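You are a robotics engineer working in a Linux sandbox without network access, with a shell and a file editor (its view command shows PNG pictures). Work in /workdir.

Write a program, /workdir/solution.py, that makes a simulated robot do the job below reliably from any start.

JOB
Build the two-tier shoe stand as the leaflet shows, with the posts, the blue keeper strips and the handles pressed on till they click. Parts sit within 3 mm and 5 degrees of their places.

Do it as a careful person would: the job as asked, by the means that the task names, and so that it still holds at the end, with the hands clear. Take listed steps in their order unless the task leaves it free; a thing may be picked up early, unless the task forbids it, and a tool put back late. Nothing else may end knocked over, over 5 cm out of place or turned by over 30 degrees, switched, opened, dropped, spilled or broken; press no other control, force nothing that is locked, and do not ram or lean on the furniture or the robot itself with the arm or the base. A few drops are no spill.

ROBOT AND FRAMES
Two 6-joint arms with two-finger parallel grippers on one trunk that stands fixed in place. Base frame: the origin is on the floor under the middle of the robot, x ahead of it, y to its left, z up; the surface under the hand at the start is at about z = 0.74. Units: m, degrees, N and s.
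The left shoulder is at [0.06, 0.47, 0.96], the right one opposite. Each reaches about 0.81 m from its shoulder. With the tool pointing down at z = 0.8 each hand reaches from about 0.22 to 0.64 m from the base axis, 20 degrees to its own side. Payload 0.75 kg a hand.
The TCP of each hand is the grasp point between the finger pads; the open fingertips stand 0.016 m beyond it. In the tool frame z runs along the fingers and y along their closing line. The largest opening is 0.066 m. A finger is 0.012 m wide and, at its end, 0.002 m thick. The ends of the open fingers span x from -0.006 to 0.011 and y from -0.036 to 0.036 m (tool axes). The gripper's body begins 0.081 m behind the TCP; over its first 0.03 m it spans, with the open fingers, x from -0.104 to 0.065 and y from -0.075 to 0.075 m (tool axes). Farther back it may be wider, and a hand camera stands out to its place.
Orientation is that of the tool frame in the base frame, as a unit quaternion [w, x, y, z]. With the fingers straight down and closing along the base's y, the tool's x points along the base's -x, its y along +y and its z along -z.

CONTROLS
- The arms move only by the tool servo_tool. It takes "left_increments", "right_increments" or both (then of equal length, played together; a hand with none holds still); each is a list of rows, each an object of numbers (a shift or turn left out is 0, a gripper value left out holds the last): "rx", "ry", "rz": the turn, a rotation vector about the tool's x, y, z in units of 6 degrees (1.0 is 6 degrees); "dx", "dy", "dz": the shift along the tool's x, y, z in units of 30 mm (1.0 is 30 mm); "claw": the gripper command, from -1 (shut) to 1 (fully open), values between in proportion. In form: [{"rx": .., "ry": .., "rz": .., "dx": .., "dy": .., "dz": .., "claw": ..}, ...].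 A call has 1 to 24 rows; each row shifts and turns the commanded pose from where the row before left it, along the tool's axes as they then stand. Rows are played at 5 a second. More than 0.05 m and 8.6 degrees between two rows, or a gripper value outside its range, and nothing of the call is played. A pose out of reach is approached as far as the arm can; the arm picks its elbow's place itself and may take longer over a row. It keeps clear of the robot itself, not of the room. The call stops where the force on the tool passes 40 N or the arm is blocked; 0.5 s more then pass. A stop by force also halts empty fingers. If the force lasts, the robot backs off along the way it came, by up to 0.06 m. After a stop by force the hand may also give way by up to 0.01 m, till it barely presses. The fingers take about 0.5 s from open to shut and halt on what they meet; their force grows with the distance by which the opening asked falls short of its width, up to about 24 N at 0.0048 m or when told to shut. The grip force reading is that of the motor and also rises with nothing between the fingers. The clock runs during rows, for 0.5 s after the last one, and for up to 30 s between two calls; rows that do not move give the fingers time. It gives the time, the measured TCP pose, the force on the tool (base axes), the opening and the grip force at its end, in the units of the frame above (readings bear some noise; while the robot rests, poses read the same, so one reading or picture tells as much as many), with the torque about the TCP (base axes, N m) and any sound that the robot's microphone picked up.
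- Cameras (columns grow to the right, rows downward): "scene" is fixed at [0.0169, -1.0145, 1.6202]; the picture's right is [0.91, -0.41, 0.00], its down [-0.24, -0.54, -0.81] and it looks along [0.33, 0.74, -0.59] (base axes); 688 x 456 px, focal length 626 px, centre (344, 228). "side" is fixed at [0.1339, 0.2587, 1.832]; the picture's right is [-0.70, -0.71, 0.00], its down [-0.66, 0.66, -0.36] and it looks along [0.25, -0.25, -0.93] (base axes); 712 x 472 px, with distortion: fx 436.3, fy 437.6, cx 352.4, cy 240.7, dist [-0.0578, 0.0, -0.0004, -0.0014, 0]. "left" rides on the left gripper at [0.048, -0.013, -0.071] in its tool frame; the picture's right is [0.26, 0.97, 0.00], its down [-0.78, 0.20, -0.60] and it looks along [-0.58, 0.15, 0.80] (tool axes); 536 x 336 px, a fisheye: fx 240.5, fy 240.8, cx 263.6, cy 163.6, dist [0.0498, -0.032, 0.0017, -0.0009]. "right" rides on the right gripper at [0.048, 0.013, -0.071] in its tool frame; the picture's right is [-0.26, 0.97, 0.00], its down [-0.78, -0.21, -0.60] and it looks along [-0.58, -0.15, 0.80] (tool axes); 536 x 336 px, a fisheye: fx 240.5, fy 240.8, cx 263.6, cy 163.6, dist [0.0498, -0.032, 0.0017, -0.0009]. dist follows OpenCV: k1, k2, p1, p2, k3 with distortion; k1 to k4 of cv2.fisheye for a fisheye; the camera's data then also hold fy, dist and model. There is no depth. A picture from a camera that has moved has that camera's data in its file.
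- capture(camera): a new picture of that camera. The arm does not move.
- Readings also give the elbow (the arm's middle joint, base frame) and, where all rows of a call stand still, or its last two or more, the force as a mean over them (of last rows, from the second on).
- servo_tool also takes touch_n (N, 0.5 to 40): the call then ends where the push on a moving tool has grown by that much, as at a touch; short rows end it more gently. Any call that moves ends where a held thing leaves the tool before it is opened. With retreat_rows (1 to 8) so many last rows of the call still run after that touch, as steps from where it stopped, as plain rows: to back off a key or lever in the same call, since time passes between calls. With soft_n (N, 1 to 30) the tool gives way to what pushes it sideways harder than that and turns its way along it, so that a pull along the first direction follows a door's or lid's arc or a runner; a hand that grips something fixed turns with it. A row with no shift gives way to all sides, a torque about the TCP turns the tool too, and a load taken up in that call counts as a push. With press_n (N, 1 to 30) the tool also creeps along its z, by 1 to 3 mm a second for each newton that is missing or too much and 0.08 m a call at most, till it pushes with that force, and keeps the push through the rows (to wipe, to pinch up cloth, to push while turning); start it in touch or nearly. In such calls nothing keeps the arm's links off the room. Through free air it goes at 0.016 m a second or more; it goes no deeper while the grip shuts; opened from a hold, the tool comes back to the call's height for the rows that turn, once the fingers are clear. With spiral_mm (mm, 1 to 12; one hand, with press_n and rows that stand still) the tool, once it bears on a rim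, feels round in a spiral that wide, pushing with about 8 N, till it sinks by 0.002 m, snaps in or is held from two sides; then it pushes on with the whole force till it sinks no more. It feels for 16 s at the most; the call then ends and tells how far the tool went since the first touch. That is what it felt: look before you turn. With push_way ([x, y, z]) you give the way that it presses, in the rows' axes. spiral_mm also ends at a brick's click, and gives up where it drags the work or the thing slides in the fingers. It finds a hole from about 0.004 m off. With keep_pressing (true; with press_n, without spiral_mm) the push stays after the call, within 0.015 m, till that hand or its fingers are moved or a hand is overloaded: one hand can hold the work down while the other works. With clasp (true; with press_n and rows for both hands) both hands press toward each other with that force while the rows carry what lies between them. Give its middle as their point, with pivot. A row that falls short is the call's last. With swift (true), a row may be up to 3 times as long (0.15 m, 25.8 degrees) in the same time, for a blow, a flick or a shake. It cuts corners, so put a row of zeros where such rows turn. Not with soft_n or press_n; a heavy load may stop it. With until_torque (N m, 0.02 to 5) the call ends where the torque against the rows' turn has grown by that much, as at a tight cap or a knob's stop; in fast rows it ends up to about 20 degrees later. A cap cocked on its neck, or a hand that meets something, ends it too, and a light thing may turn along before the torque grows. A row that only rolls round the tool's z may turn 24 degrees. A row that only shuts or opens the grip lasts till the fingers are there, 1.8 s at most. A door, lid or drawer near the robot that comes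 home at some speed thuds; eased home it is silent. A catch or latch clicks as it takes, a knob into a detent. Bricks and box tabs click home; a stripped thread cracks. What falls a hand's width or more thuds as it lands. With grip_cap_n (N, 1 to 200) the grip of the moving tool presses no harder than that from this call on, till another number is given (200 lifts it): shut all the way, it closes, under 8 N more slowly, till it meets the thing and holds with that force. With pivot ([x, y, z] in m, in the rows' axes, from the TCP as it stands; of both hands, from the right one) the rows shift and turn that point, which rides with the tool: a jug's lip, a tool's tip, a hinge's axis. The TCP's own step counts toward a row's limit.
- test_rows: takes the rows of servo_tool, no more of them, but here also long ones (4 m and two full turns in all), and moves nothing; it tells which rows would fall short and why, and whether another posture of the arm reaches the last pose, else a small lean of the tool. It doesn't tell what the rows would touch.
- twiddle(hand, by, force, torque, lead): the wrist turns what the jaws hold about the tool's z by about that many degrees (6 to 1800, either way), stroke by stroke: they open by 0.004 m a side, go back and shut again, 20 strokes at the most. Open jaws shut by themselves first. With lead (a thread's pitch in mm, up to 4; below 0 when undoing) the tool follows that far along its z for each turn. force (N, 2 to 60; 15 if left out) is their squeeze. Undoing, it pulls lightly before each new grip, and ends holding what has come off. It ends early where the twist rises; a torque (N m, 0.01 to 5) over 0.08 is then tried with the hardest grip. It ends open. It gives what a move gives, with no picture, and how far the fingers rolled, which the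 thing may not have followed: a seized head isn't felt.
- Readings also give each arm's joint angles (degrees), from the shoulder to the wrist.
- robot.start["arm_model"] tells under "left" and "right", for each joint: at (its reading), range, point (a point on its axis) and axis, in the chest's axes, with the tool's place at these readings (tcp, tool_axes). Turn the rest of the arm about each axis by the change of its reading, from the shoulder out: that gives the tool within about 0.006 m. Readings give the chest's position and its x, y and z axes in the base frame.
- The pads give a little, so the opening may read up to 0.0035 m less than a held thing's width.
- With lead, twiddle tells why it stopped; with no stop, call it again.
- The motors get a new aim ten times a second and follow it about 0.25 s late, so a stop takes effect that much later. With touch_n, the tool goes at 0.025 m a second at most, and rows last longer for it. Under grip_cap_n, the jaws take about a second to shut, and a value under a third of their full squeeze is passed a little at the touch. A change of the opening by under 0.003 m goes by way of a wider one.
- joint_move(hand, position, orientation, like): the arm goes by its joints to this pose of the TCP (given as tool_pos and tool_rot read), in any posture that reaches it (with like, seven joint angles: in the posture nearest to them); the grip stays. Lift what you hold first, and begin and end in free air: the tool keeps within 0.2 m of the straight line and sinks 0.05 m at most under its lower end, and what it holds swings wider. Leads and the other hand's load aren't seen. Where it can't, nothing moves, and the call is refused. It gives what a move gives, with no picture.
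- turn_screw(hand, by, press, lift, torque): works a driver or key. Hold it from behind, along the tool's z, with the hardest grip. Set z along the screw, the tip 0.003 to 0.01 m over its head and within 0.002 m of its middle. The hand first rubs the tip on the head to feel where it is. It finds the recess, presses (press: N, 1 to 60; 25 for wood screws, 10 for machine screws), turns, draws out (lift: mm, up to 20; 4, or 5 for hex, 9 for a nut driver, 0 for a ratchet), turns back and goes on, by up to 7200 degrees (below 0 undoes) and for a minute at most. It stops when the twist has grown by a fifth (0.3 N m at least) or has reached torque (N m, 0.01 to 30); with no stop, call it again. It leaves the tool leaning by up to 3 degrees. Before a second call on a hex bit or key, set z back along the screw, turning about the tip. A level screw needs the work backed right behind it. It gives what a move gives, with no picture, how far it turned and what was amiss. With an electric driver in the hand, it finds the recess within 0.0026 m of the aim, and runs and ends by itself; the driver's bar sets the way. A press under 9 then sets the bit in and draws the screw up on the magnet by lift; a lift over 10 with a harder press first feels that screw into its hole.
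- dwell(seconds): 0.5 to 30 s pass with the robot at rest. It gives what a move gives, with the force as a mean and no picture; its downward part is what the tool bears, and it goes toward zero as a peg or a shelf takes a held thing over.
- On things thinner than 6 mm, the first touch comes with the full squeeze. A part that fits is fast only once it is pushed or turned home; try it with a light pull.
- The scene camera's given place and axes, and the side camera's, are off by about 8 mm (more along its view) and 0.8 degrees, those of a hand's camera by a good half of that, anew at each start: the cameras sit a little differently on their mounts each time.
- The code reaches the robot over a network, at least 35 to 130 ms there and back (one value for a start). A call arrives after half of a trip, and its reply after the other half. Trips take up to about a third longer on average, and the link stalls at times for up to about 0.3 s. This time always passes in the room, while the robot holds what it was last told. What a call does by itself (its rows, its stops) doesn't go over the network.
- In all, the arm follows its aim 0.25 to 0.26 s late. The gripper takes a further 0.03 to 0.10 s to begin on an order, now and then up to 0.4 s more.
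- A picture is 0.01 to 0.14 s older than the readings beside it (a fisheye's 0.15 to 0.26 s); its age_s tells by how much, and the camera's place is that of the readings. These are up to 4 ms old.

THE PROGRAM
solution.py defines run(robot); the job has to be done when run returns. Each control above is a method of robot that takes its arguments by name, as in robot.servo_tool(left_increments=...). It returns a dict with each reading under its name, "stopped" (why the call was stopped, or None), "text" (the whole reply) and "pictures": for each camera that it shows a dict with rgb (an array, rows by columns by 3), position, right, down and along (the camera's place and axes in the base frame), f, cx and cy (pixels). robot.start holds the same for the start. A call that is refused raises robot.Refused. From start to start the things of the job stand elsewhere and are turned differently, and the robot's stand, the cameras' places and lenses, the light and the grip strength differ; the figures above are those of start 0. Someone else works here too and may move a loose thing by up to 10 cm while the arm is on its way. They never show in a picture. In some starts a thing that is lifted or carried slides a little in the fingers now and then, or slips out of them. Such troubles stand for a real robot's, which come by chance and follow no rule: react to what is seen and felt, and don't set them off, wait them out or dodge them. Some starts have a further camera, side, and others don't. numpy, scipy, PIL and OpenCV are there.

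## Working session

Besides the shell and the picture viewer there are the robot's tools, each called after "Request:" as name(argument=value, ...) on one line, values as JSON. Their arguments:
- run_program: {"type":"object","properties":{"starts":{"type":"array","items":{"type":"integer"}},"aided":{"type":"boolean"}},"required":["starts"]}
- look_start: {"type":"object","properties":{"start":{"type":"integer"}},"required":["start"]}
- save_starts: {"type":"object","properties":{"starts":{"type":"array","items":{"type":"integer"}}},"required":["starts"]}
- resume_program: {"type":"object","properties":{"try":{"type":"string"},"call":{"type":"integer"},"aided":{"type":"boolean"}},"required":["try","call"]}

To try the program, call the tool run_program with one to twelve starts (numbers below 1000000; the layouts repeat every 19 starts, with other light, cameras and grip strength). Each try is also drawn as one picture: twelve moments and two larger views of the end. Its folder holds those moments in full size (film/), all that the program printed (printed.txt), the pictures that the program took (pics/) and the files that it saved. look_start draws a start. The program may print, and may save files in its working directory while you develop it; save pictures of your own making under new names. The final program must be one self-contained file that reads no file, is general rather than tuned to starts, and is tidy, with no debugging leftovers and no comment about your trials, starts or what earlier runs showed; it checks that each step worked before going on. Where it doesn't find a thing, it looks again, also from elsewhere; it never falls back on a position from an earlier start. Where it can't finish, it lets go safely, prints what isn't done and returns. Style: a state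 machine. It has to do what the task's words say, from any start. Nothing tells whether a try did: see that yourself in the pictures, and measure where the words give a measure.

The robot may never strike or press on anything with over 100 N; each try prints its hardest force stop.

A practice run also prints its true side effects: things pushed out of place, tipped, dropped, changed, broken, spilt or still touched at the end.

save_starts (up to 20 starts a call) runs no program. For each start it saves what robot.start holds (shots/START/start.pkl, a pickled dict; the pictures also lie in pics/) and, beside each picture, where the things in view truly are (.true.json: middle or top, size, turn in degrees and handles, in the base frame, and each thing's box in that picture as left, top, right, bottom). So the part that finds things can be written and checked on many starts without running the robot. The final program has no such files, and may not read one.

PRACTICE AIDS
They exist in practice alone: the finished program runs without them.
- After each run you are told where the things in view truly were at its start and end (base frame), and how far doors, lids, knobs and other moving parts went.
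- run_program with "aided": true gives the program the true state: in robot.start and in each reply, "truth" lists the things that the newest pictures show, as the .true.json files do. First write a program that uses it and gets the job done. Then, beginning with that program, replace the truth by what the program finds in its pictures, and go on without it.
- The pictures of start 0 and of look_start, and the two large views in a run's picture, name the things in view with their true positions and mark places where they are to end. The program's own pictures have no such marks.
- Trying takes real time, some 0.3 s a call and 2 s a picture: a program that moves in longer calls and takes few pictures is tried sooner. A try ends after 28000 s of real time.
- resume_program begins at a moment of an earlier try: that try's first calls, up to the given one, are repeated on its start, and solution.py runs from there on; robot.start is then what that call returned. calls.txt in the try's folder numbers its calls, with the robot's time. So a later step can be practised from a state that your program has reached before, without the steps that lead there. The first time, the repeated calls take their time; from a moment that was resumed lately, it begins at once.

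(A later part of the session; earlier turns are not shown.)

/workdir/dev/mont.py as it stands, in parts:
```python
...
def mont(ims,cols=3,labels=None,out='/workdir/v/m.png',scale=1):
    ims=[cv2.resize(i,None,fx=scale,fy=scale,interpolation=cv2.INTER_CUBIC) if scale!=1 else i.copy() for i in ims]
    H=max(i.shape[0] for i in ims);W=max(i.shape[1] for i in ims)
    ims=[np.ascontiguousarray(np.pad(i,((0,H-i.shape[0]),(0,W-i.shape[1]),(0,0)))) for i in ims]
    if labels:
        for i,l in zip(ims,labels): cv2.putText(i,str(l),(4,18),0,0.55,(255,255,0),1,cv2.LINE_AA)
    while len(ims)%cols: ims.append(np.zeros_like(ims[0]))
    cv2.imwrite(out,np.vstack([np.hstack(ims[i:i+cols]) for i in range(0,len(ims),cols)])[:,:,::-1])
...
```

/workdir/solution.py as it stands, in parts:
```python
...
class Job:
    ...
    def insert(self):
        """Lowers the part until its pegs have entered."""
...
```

```bash
cd /workdir && for s in 2025 2026 2027 2028 2029; do echo == $s; cat runs/017_start$s/printed.txt | cut -c1-160 | tail -8; grep -n -i click runs/017_start$s/calls.txt | cut -c1-140 | tail -12; tail -3 runs/017_start$s/calls.txt | cut -c1-140; done; ls runs/017_start2025 runs/017_start2025/film; grep -n "class Builder" -A3 solution.py; sed -n 1780,2166p solution.py
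```

```text
== 2025
The shoe stand is built.
587 1148.5 s joint_move
588 1152.8 s servo_tool
589 1153.6 s joint_move
== 2026
The shoe stand is built.
592 1123.3 s joint_move
593 1127.6 s servo_tool
594 1128.4 s joint_move
== 2027
The shoe stand is built.
644 1197.0 s joint_move
645 1201.6 s servo_tool
646 1202.3 s joint_move
== 2028
The shoe stand is built.
604 1128.6 s joint_move
605 1133.4 s servo_tool
606 1134.2 s joint_move
== 2029
The shoe stand is built.
609 1153.9 s joint_move
610 1157.5 s servo_tool
611 1158.3 s joint_move
runs/017_start2025:
calls.txt
film
film.png
pics
printed.txt
solution.py

runs/017_start2025/film:
00_0s.png
01_36s.png
02_69s.png
03_124s.png
04_182s.png
05_265s.png
06_376s.png
07_522s.png
08_723s.png
09_855s.png
10_1000s.png
11_1154s.png
        route = None if crowded and not other.load else plan_route(arm, goal, self.clearance_of(arm))
        if route is None and not other.load:
            self.rest(other)
            route = plan_route(arm, goal, self.clearance_of(arm))
        if route is None:
            raise Setback(f"the {arm.side} arm finds no free way")
        arm.sweep(route, self.clearance_of(arm))

    def rest(self, arm):
        route = plan_route(arm, arm.posture(*SURVEY_POSES[-1]), self.clearance_of(arm))
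        if route:
            arm.sweep(route, self.clearance_of(arm))

    def stand_off(self, arm, T):
        if self.other(arm).load:
            return backed(T)
        return stand_offs(arm, self.room(), T[None], self.handling.opening)[0][0]

    def come_before(self, stage):
        self.travel(stage.arm, *stage.arm.model.joints(np.array([self.stand_off(stage.arm, stage.T), stage.T])))

    def observe(self, arms, prior=None, stand=()):
        """Fits the hands, the part and the stand to a new picture from each of these arms."""
        views = [arm.look() for arm in arms]
        if prior is None:
            arm = self.held.arm
            if arm.read("grip_width") < 4 * MM:
                raise Setback(f"the {self.part.shape.name} has slipped out of the hand")
            prior = Prior(self.part, (3, 0.7, 3), (2, 5, 2), views[arms.index(arm)], arm.T @ pose((PAD_X, 0, 8 * MM)))
        priors = [prior, *stand] + [Prior(view, 1, 0.2) for view in views]
        pairs = [(view, known.body) for view in views for known in stand]
        Fit(pairs, priors, self.parts)
        seek(prior, views, self.parts)
        fit = Fit(pairs + [(view, self.part) for view in views], priors, self.parts, reach=2)
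        for arm, view in zip(arms, views):
            arm.trust(view)
        if self.held and fit.support(self.part)[1] < 0.75:
            self.check_grip(views, fit)
        return fit

    def check_grip(self, views, fit):
        """Finds out whether a held part that fits the pictures poorly has shifted, and notes its new grasp."""
        T = slipped_pose(self.part, views, self.parts, fit.merit(self.part))
        if T is not None:
            self.part.T = T
            self.held.arm.hold(self.part)
            self.held.grasp = self.handling.grasp_near(self.held.arm.grasp)
            raise Setback(f"the {self.part.shape.name} has shifted in the hand")

    def square_up(self):
        """Puts the fitted parts where the drawing has them on the frame."""
        for slot in self.slots[1:]:
            if slot.part:
                slot.part.T = self.frame.T @ slot.place

    def observe_slot(self, prior=None):
        """Looks at the part and at what is to bear it."""
        self.square_up()
        stand = [Prior(self.frame, (2, 2, 0.05), (0.02, 0.02, 0.6))]
        stand += [Prior(part, 0.4, 0.2, self.frame) for part in landmarks(self.stand()[1:])]
        fit = self.observe(self.arms, prior, stand)
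        for name, parts in (("stand", landmarks(self.stand())), (self.part.shape.name, [self.part])):
            if fit.support(*parts)[1] < 0.4:
                raise Setback(f"the {name} is not where it was expected")

    def seat(self):
        return self.handling.twin_near(self.slot.seat(self.frame), self.part.T)

    def peg_offsets(self):
        return apply(self.part.T, self.handling.pegs) - apply(self.seat(), self.handling.pegs)

    def height(self):
        return self.peg_offsets()[:, 2].mean()

    def tool_over_seat(self, height):
        return shifted(self.seat(), height * Z) @ self.held.arm.grasp

    def snapped(self):
        return bool(self.sounds) and self.sounds[-1] != "pop"

    def is_placed(self):
        """Whether the part is at its seat; lengthwise, the pegs or pockets leave it no choice."""
        along, *across = self.peg_offsets().mean(0) @ self.seat()[:3, :3]
        return norm(across) < 3 * MM and abs(along) < 10 * MM

    def is_home(self):
        return self.snapped() if self.handling.snaps else self.height() < 1.5 * MM

    def take(self, stage):
        """Goes in on the part from the stand-off and shuts the fingers on it."""
        arm, grasp = stage.arm, self.handling.grasps[stage.grasp]
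        goal = self.handling.twin_near(self.part.T, stage.T @ inverse(grasp)) @ grasp
        arm.set_opening(self.handling.opening)
        arm.line(goal)
        if 3.5 * MM < norm(difference(arm.T, goal)[:3]) < 10 * MM:
            arm.line(goal)
        if np.any(abs((inverse(goal) @ arm.T)[:3, 3]) > mm(8, 4, 5)):
            raise Setback(f"the {arm.side} hand met something on its way to the {self.part.shape.name}")
        arm.set_opening(0)
        if not -4 * MM < arm.opening - self.handling.widths[stage.grasp] < 2.5 * MM:
            raise Setback(f"the {arm.side} hand did not get hold of the {self.part.shape.name}")
        closing = arm.T[:3, 1]
        self.part.T = shifted(self.part.T, closing * (closing @ difference(arm.T, goal)[:3]))
        arm.hold(self.part)
        self.held = stage

    def let_go(self, arm):
        arm.load = None
        arm.set_opening(min(max(self.handling.opening, arm.opening + 8 * MM), OPEN))
        arm.line(self.stand_off(arm, arm.T))
        arm.set_opening(OPEN)

    def put_down(self, room):
        """Lays the held part on a free patch of the table that the hand can reach in that room."""
        arm = self.held.arm
        places, gap = self.site.resting_places(self.part.shape, room.parts)
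        if not len(places):
            raise Setback("the table has no free patch")
        extra = 4 * ramp(gap, 40 * MM, 10 * MM) + 5 * norm(difference(places, self.part.T) * np.repeat([1, 0.1], 3))
        likely = np.argsort(extra)[:1500]
        poses = places[likely, None] @ self.handling.twins @ arm.grasp
        costs = grasp_costs(arm, room, poses, self.handling.opening, LIFT) + extra[likely, None]
        if costs.min() == NEVER:
            raise Setback("no free patch of the table is in reach")
        goal = poses[np.unravel_index(costs.argmin(), costs.shape)]
        self.travel(arm, *arm.model.joints(np.array([shifted(goal, LIFT * Z), goal])))
        arm.lower(goal, 5 * MM)
        self.held = None
        self.let_go(arm)

    # ---- states

    def survey(self):
        """Looks over the table from many poses, calibrates the arms on the frame and finds the parts."""
        all_views, elsewhere = [], RANDOM.uniform(-1, 1, 6) * SURVEY_LEEWAY * (self.setbacks > 0)
        self.arms[1].sweep([self.arms[1].posture(*SURVEY_POSES[-1])])
        for arm in self.arms:
            all_views.append([])
            for place in SURVEY_POSES:
                arm.sweep([arm.posture(*place + elsewhere)])
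                all_views[-1].append(arm.look())
            arm.learn_camera(all_views[-1])
        result = calibrate([arm.model for arm in self.arms], all_views)
        if result is None:
            raise Setback("the base frame was not found")
        models, self.frame = result
        for arm, model, views in zip(self.arms, models, all_views):
            arm.model = model
            for view in views:
                view.T = model.camera(view.joints)
        self.slots[0].part = self.frame
        survey = Survey(sum(all_views, []), [self.frame])
        for shape in (STRIP, POST, HANDLE, BAR, ROD, *HOLDERS):
            survey.find_resting(shape, self.kit.count(shape), RESTS[shape][:1])
        self.parts, self.site = survey.known, Site(self.frame, survey.known)
        return self.choose if len(self.parts) == len(self.kit) else self.look_again

    def choose(self):
        """Takes the leaflet's next slot."""
        slot = next((slot for slot in self.slots if slot.part is None), None)
        if slot is None:
            return self.finish
        if slot is not self.slot:
            self.slot, self.setbacks, self.attempts = slot, 0, 0
            self.watched_from, self.site.mishaps = [], []
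        if self.held and self.part.shape is not slot.shape:
            return self.set_aside
        return self.plan if self.held else self.clear_the_way

    def clear_the_way(self):
        """Takes up a part that lies badly, to lay it elsewhere."""
        for part in self.hindrances():
            self.stages = self.way_to_pick(part, self.room())
            if self.stages and self.laid_aside.count(part) < 2:
                return self.pick
        return self.plan

    def plan(self):
        """Plans how a part gets to the slot; one that has fallen goes first."""
        slot, room, loose = self.slot, self.room(), self.loose(self.slot.shape)
        fallen = [part for part in loose if self.is_fallen_in(part) or is_toppled(part)]
        loose = [part for part in fallen if self.way_to_pick(part, room)] or loose
        if not loose:
            raise Setback(f"no loose {slot.shape.name} is in sight")
        if self.held:
            beginnings = {arm: [(0 if (arm, k) == (self.held.arm, self.held.grasp) else NEVER, [self.held])
                                for k in range(len(self.handling.grasps))] for arm in self.arms}
        else:
            beginnings = {arm: picking_stages(arm, room, loose, self.frame) for arm in self.arms}
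        self.stages = plan_transfer(self.arms, room, slot.shape, beginnings, slot.seat(self.frame))
        if self.stages is None:
            raise Setback(f"no {slot.shape.name} can be brought to its place")
        return self.onward if self.held else self.pick

    def pick(self):
        """Looks at the part once more from close by, grips it and lifts it."""
        stage = self.stages[0]
        self.part = part = stage.part
        self.come_before(stage)
        fit = self.observe([stage.arm], Prior(part, (3, 3, 0.7), (1, 0.7, 2), axes=level_axes(part)))
        if fit.support(part)[1] < (0.4 if part.shape is POST else 0.55):
            raise Setback(f"the {part.shape.name} has been moved")
        self.sounds.clear()
        self.take(stage)
        if part.shape is self.slot.shape and self.is_placed():
            return self.press
        stage.arm.line(shifted(stage.arm.T, LIFT * Z))
        return self.onward

    def onward(self):
        """Goes on to the plan's next stage."""
        self.stages.pop(0)
        return self.hand_over if len(self.stages) > 1 else self.carry if self.stages else self.set_aside

    def set_aside(self):
        """Lays a part down where it can be picked up when its turn comes."""
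        self.put_down(self.room(self.part))
        self.laid_aside.append(self.part)
        return self.choose

    def hand_over(self):
        """Passes the part to the other hand."""
        giving, taking = self.stages.pop(0), self.stages[0]
        self.travel(giving.arm, giving.arm.model.joints(giving.T))
        self.come_before(taking)
        if self.observe(self.arms).support(self.part)[1] < 0.45:
            raise Setback(f"the {self.part.shape.name} is not in the hand as expected")
        self.take(taking)
        self.let_go(giving.arm)
        self.rest(giving.arm)
        return self.onward

    def carry(self):
        """Brings the part over its place."""
        stage, arm = self.stages[0], self.held.arm
        goal = self.handling.twin_near(self.slot.seat(self.frame), stage.T @ inverse(arm.grasp)) @ arm.grasp
        self.travel(arm, *arm.model.joints(np.array([shifted(goal, (self.handling.travel + HOVER) * Z), goal])))
        return self.watch

    def watch(self):
        """Takes the other hand to where its camera sees best how the part goes in."""
        arm, watcher = self.held.arm, self.other(self.held.arm)
        goal, clearance = self.seat() @ arm.grasp, self.clearance_of(watcher)
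        ahead = [arm.bulk(q) for q in arm.model.joints(np.array([goal, backed(goal), shifted(goal, STAND_OFF * Z)]))]

        def spare(q):
            return np.min([clearance(q)] + [gaps(watcher.bulk(q), bulk) for bulk in ahead], axis=0)
        viewpoint = plan_viewpoint(watcher, arm, self.seat(), self.stand(), spare, self.watched_from[-3:])
        if viewpoint is not None:
            self.watched_from.append(watcher.model.camera(viewpoint)[:3, 3])
            if norm(viewpoint - watcher.joints()) > 1 * DEG:
                self.travel(watcher, viewpoint)
        return self.align

    def align(self):
        """Measures how the part sits in the hand and brings it just over its place."""
        self.observe_slot()
        self.held.arm.line(self.tool_over_seat(self.handling.travel + GAP))
        self.aside = 0 * X
        return self.insert

    def insert(self):
        """Lowers the part until its pegs have entered."""
        arm, entry = self.held.arm, max(self.handling.travel - 11 * MM, 0)
        self.sounds.clear()
        self.observe_slot()
        goal = shifted(self.tool_over_seat(entry), self.aside)
        arm.lower(goal)
        if self.height() > entry + 3 * MM:
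            arm.press(goal, 3)
        return self.press if self.snapped() or self.height() < entry + 3 * MM else self.withdraw

    def press(self):
        """Pushes the part home, harder and harder if it is to click."""
        arm, goal = self.held.arm, self.tool_over_seat(0)
        if self.height() > 3 * MM:
            arm.lower(goal, 4 * MM)
        for newtons in (5, 10, 16) if self.handling.snaps else (2, 5, 9):
            if not self.is_home():
                arm.press(goal, newtons)
        needs_new_grip = self.is_placed() and (self.attempts + self.setbacks) % 2
        return self.release if self.is_home() or needs_new_grip else self.withdraw

    def withdraw(self):
        """Lifts a part that did not go in, to try again a little aside or to watch it from elsewhere."""
        offset = self.peg_offsets().mean(0)
        self.held.arm.line(self.tool_over_seat(self.handling.travel + 2 * GAP))
        self.attempts += 1
        if self.attempts % 6 == 0:
            raise Setback(f"the {self.slot.name} does not go in")
        if self.snapped():
            return self.press
        spiral = 0.3 * MM * min(self.attempts, 6) * turn(Z * 2.4 * self.attempts) @ X
        self.aside = 0.5 * (self.aside - offset) * (1, 1, 0) + spiral
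        return self.insert if self.attempts % 3 else self.watch

    def release(self):
        """Lets go, and checks that the part sits in its place."""
        arm, self.held = self.held.arm, None
        self.let_go(arm)
        self.part.T = self.seat()
        self.observe_slot(Prior(self.part, 2, 1, self.frame))
        if not self.is_placed() or self.handling.snaps and not self.snapped():
            raise Setback(f"the {self.slot.name} does not sit fast in its place")
        self.slot.part = self.part
        self.square_up()
        return self.choose

    def recover(self):
        """Frees the hands from whatever went wrong."""
        if self.held and self.held.arm.read("grip_width") < 4 * MM:
            self.held = None
        elif self.stages:
            self.site.mishaps.append(self.stages[0].T)
        for arm in self.arms:
            if arm.opening < OPEN and not (self.held and arm is self.held.arm):
                self.let_go(arm)
        if self.held and norm(self.peg_offsets().mean(0)) < self.handling.travel + 2 * GAP:
            self.held.arm.line(shifted(self.held.arm.T, (self.handling.travel + HOVER - self.height()) * Z))
        return self.look_again if self.frame else self.survey

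    def look_again(self):
        """Looks from ever new places, first where the trouble was, until the frame and all parts are accounted for."""
        points = TABLE_GRID[::10, ::10][IN_REACH[::10, ::10]]
        interest = 0.1 + np.exp(-(norm((points - (self.part or self.frame).T[:3, 3])[:, :2]) / 0.2) ** 2)
        views = []
        for _ in range(3):
            for _ in range(5):
                eyes = [view.T[:3, 3] for view in views]
                lookouts = {arm: plan_lookout(arm, points, interest, eyes, self.clearance_of(arm))
                            for arm in self.arms if not arm.load}
                arm = max(lookouts, key=lambda arm: lookouts[arm][0])
                with contextlib.suppress(Setback):
                    self.travel(arm, lookouts[arm][1])
                    views.append(arm.look())
                    interest *= 1 - 0.3 * sight_of(arm, views[-1].T, points)
            if views and self.take_stock(views):
                break
        return self.choose

    def take_stock(self, views):
        """Refits the parts that the views show, searches for the missing ones, and tells whether all are known."""
        def gone(part):
            trial, others = Part(part.shape, part.T), [other for other in self.parts if other is not part]
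            verdict = refit(trial, views, others, *STRAY_DOUBT if part is self.part else RESTING_DOUBT)
            if verdict.there:
                part.T = trial.T
            return not verdict.there if part is self.part else verdict.gone

        def missing(shape):
            return self.kit.count(shape) - sum(part.shape is shape for part in survey.known)

        if gone(self.frame):
            found = Survey(views).find_resting(FRAME, 1, RESTS[FRAME])
            if not found:
                return False
            self.frame.T = max(found[0].T @ HALF_TURNS, key=lambda T: T[0, 0])
        self.frame.T = flat_pose(*self.frame.T[:2, 3], yaw_of(self.frame.T))
        self.square_up()
        loads = [arm.load for arm in self.arms]
        lost = [part for part in self.loose(*RESTS) if part not in loads and gone(part)]
        survey = Survey(views, [part for part in self.parts if part not in lost])
        for shape in filter(missing, HANDLING):
            survey.find(shape, missing(shape), survey.strays(shape), STRAY_DOUBT)
        for shape in filter(missing, RESTS):
            survey.find_resting(shape, missing(shape), RESTS[shape])
        self.parts = survey.known + [part for part in lost if part.shape in HOLDERS and missing(part.shape)]
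        return len(self.parts) == len(self.kit)

    def finish(self):
        """Puts down what is still held, takes the hands away and reports."""
        if self.held:
            with contextlib.suppress(Setback):
                self.put_down(self.room())
        for arm in self.arms if self.site else ():
            with contextlib.suppress(Setback):
                if arm.load:
                    arm.lower(shifted(arm.T, -self.room().clearance(arm.bulk(arm.joints())) * Z))
                if arm.opening < OPEN:
                    self.let_go(arm)
                self.rest(arm)
        missing = [slot.name for slot in self.slots if slot.part is None]
        print("Not done: " + ", ".join(missing) if missing else "The shoe stand is built.")


def run(robot):
    Job(robot).run()
```

```bash
cd /workdir && grep -n "Slot(" solution.py | head -12; cat > dev/lastpics.py <<'EOF'
import sys,glob,cv2
sys.path.insert(0,'/workdir/dev');from mont import mont
ims,labs=[],[]
for s in (2025,2026,2027,2028,2029):
    d=f'/workdir/runs/017_start{s}'
    pics=sorted((p for p in glob.glob(d+'/pics/*.png') if '/000_' not in p),key=lambda p:int(p.split('/')[-1].split('_')[0]))
    for k in (-10,-9,-2,-1):
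        ims.append(cv2.imread(pics[k])[...,::-1]);labs.append(f"{s} {pics[k].split('/')[-1]}")
mont(ims,4,labs,'/workdir/v/last_017.png',0.9)
EOF
python3 dev/lastpics.py
```

```text
1336:        rods = [Slot(f"{name} rod {k + 1}", ROD, x, 0, z + POCKET_FLOOR + ROD_RADIUS, 90, bars)
1338:        return rods + [Slot(f"{name} {side} keeper strip", STRIP, 0, y, z + BAR_TOP, 0, (bar, bar))
1341:    base = Slot("base frame", FRAME)
1342:    posts = {(end, side): Slot(f"{end} {side} post", POST, x, y, UPPER_TIER - POST_SHOULDER, 0, (base,))
1345:    bars = [Slot("right side bar", BAR, 0, -HALF_WIDTH, UPPER_TIER, 180, pairs["right"][::-1]),
1346:            Slot("left side bar", BAR, 0, HALF_WIDTH, UPPER_TIER, 0, pairs["left"])]
1347:    handles = [Slot(f"{side} handle", HANDLE, 0, y, UPPER_TIER + RING_TOP, 0, pairs[side])
```

View /workdir/v/last_017.png

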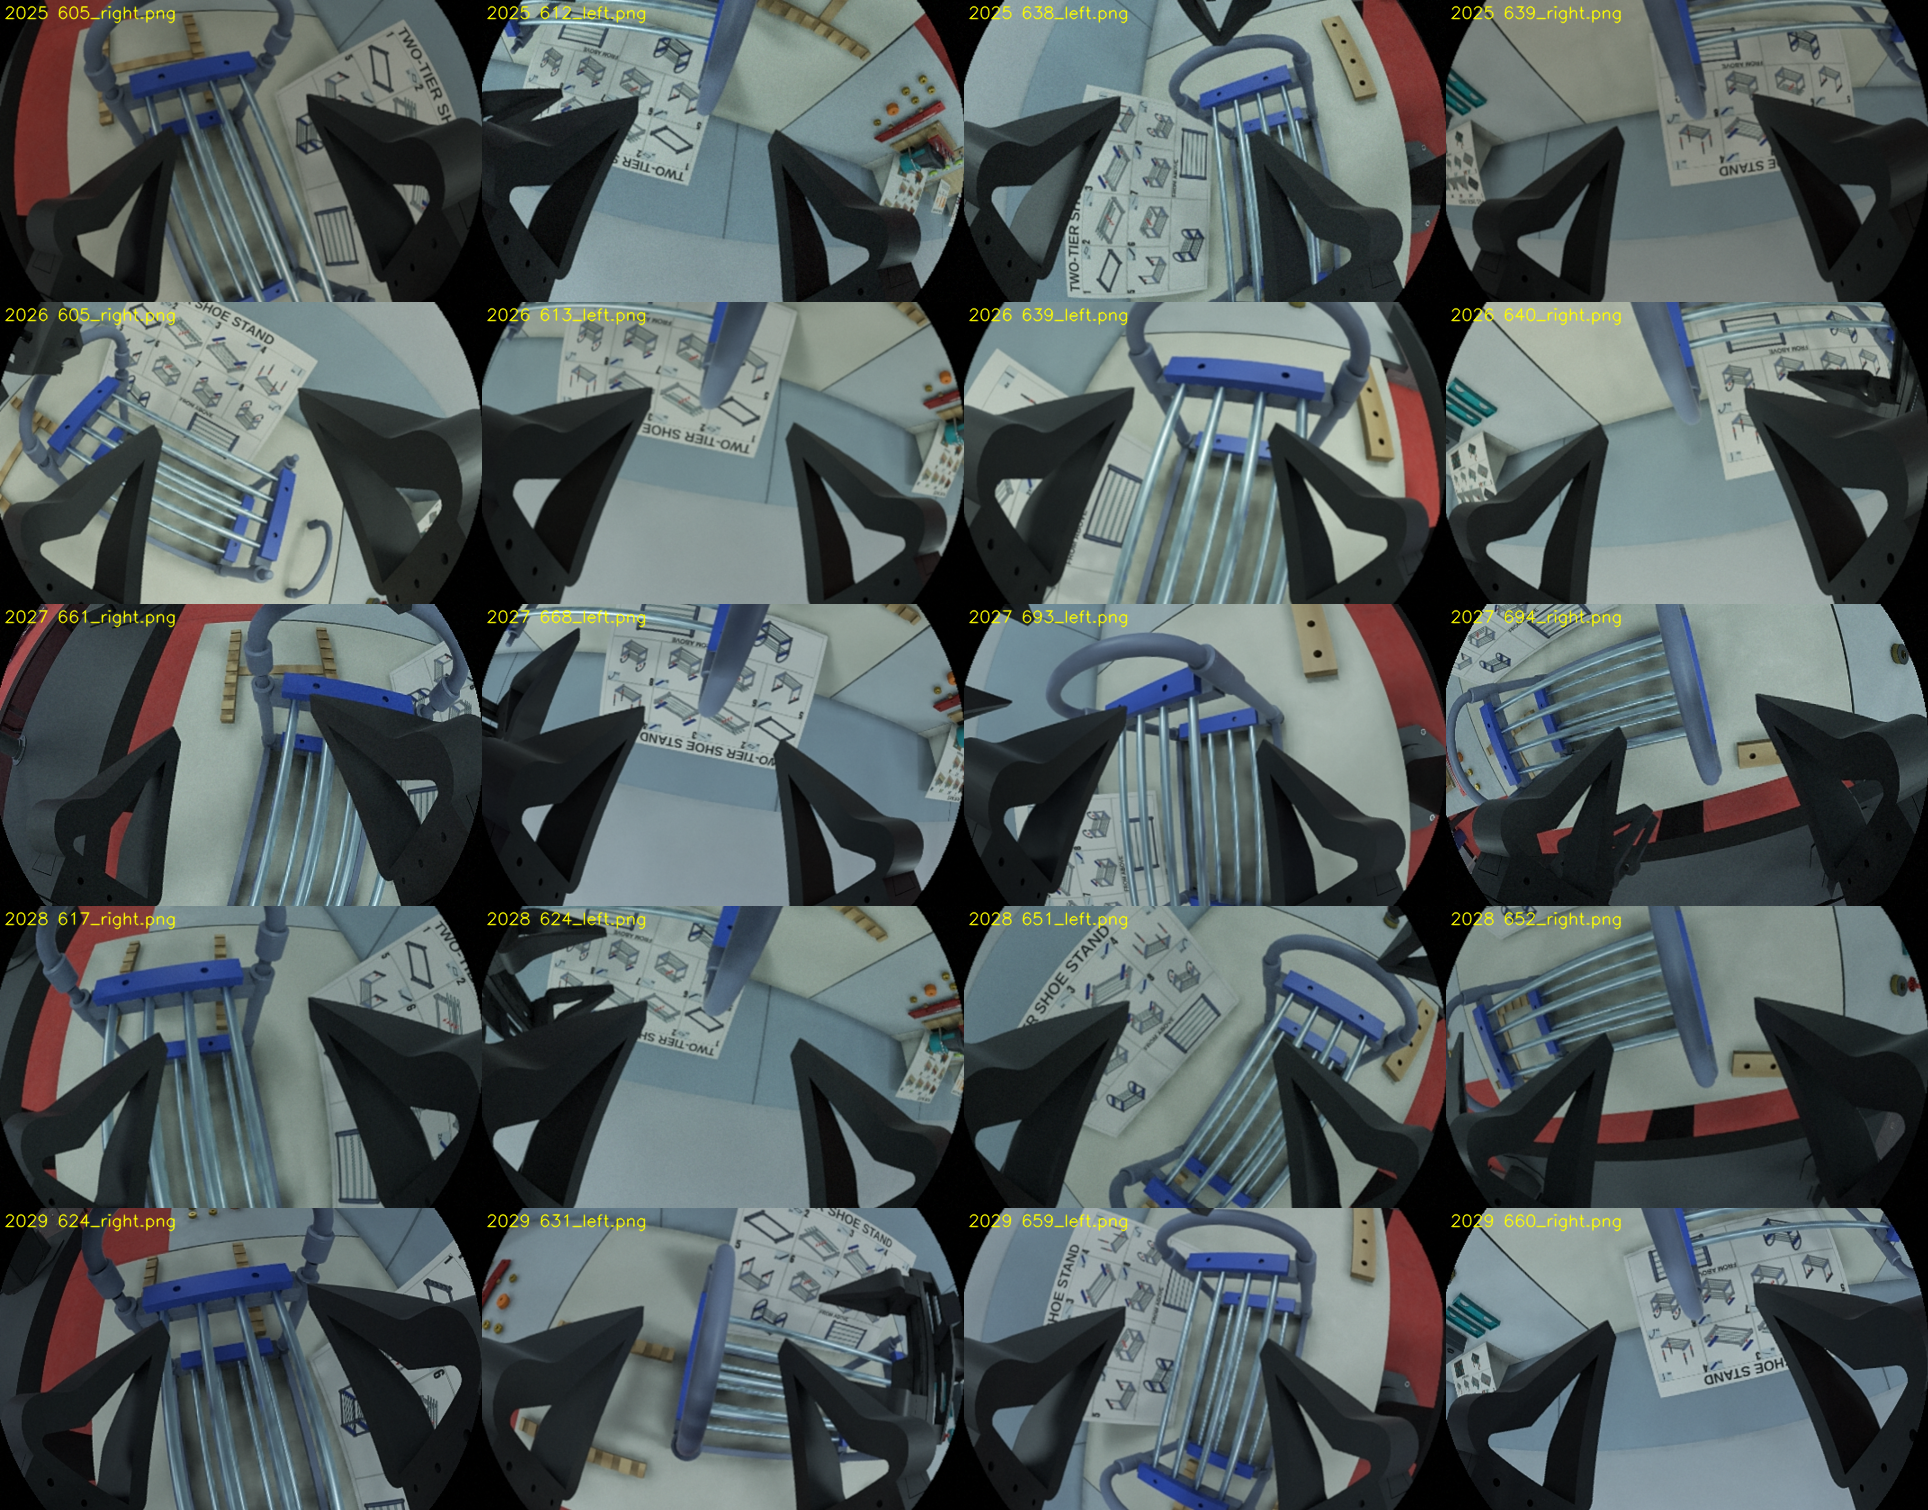

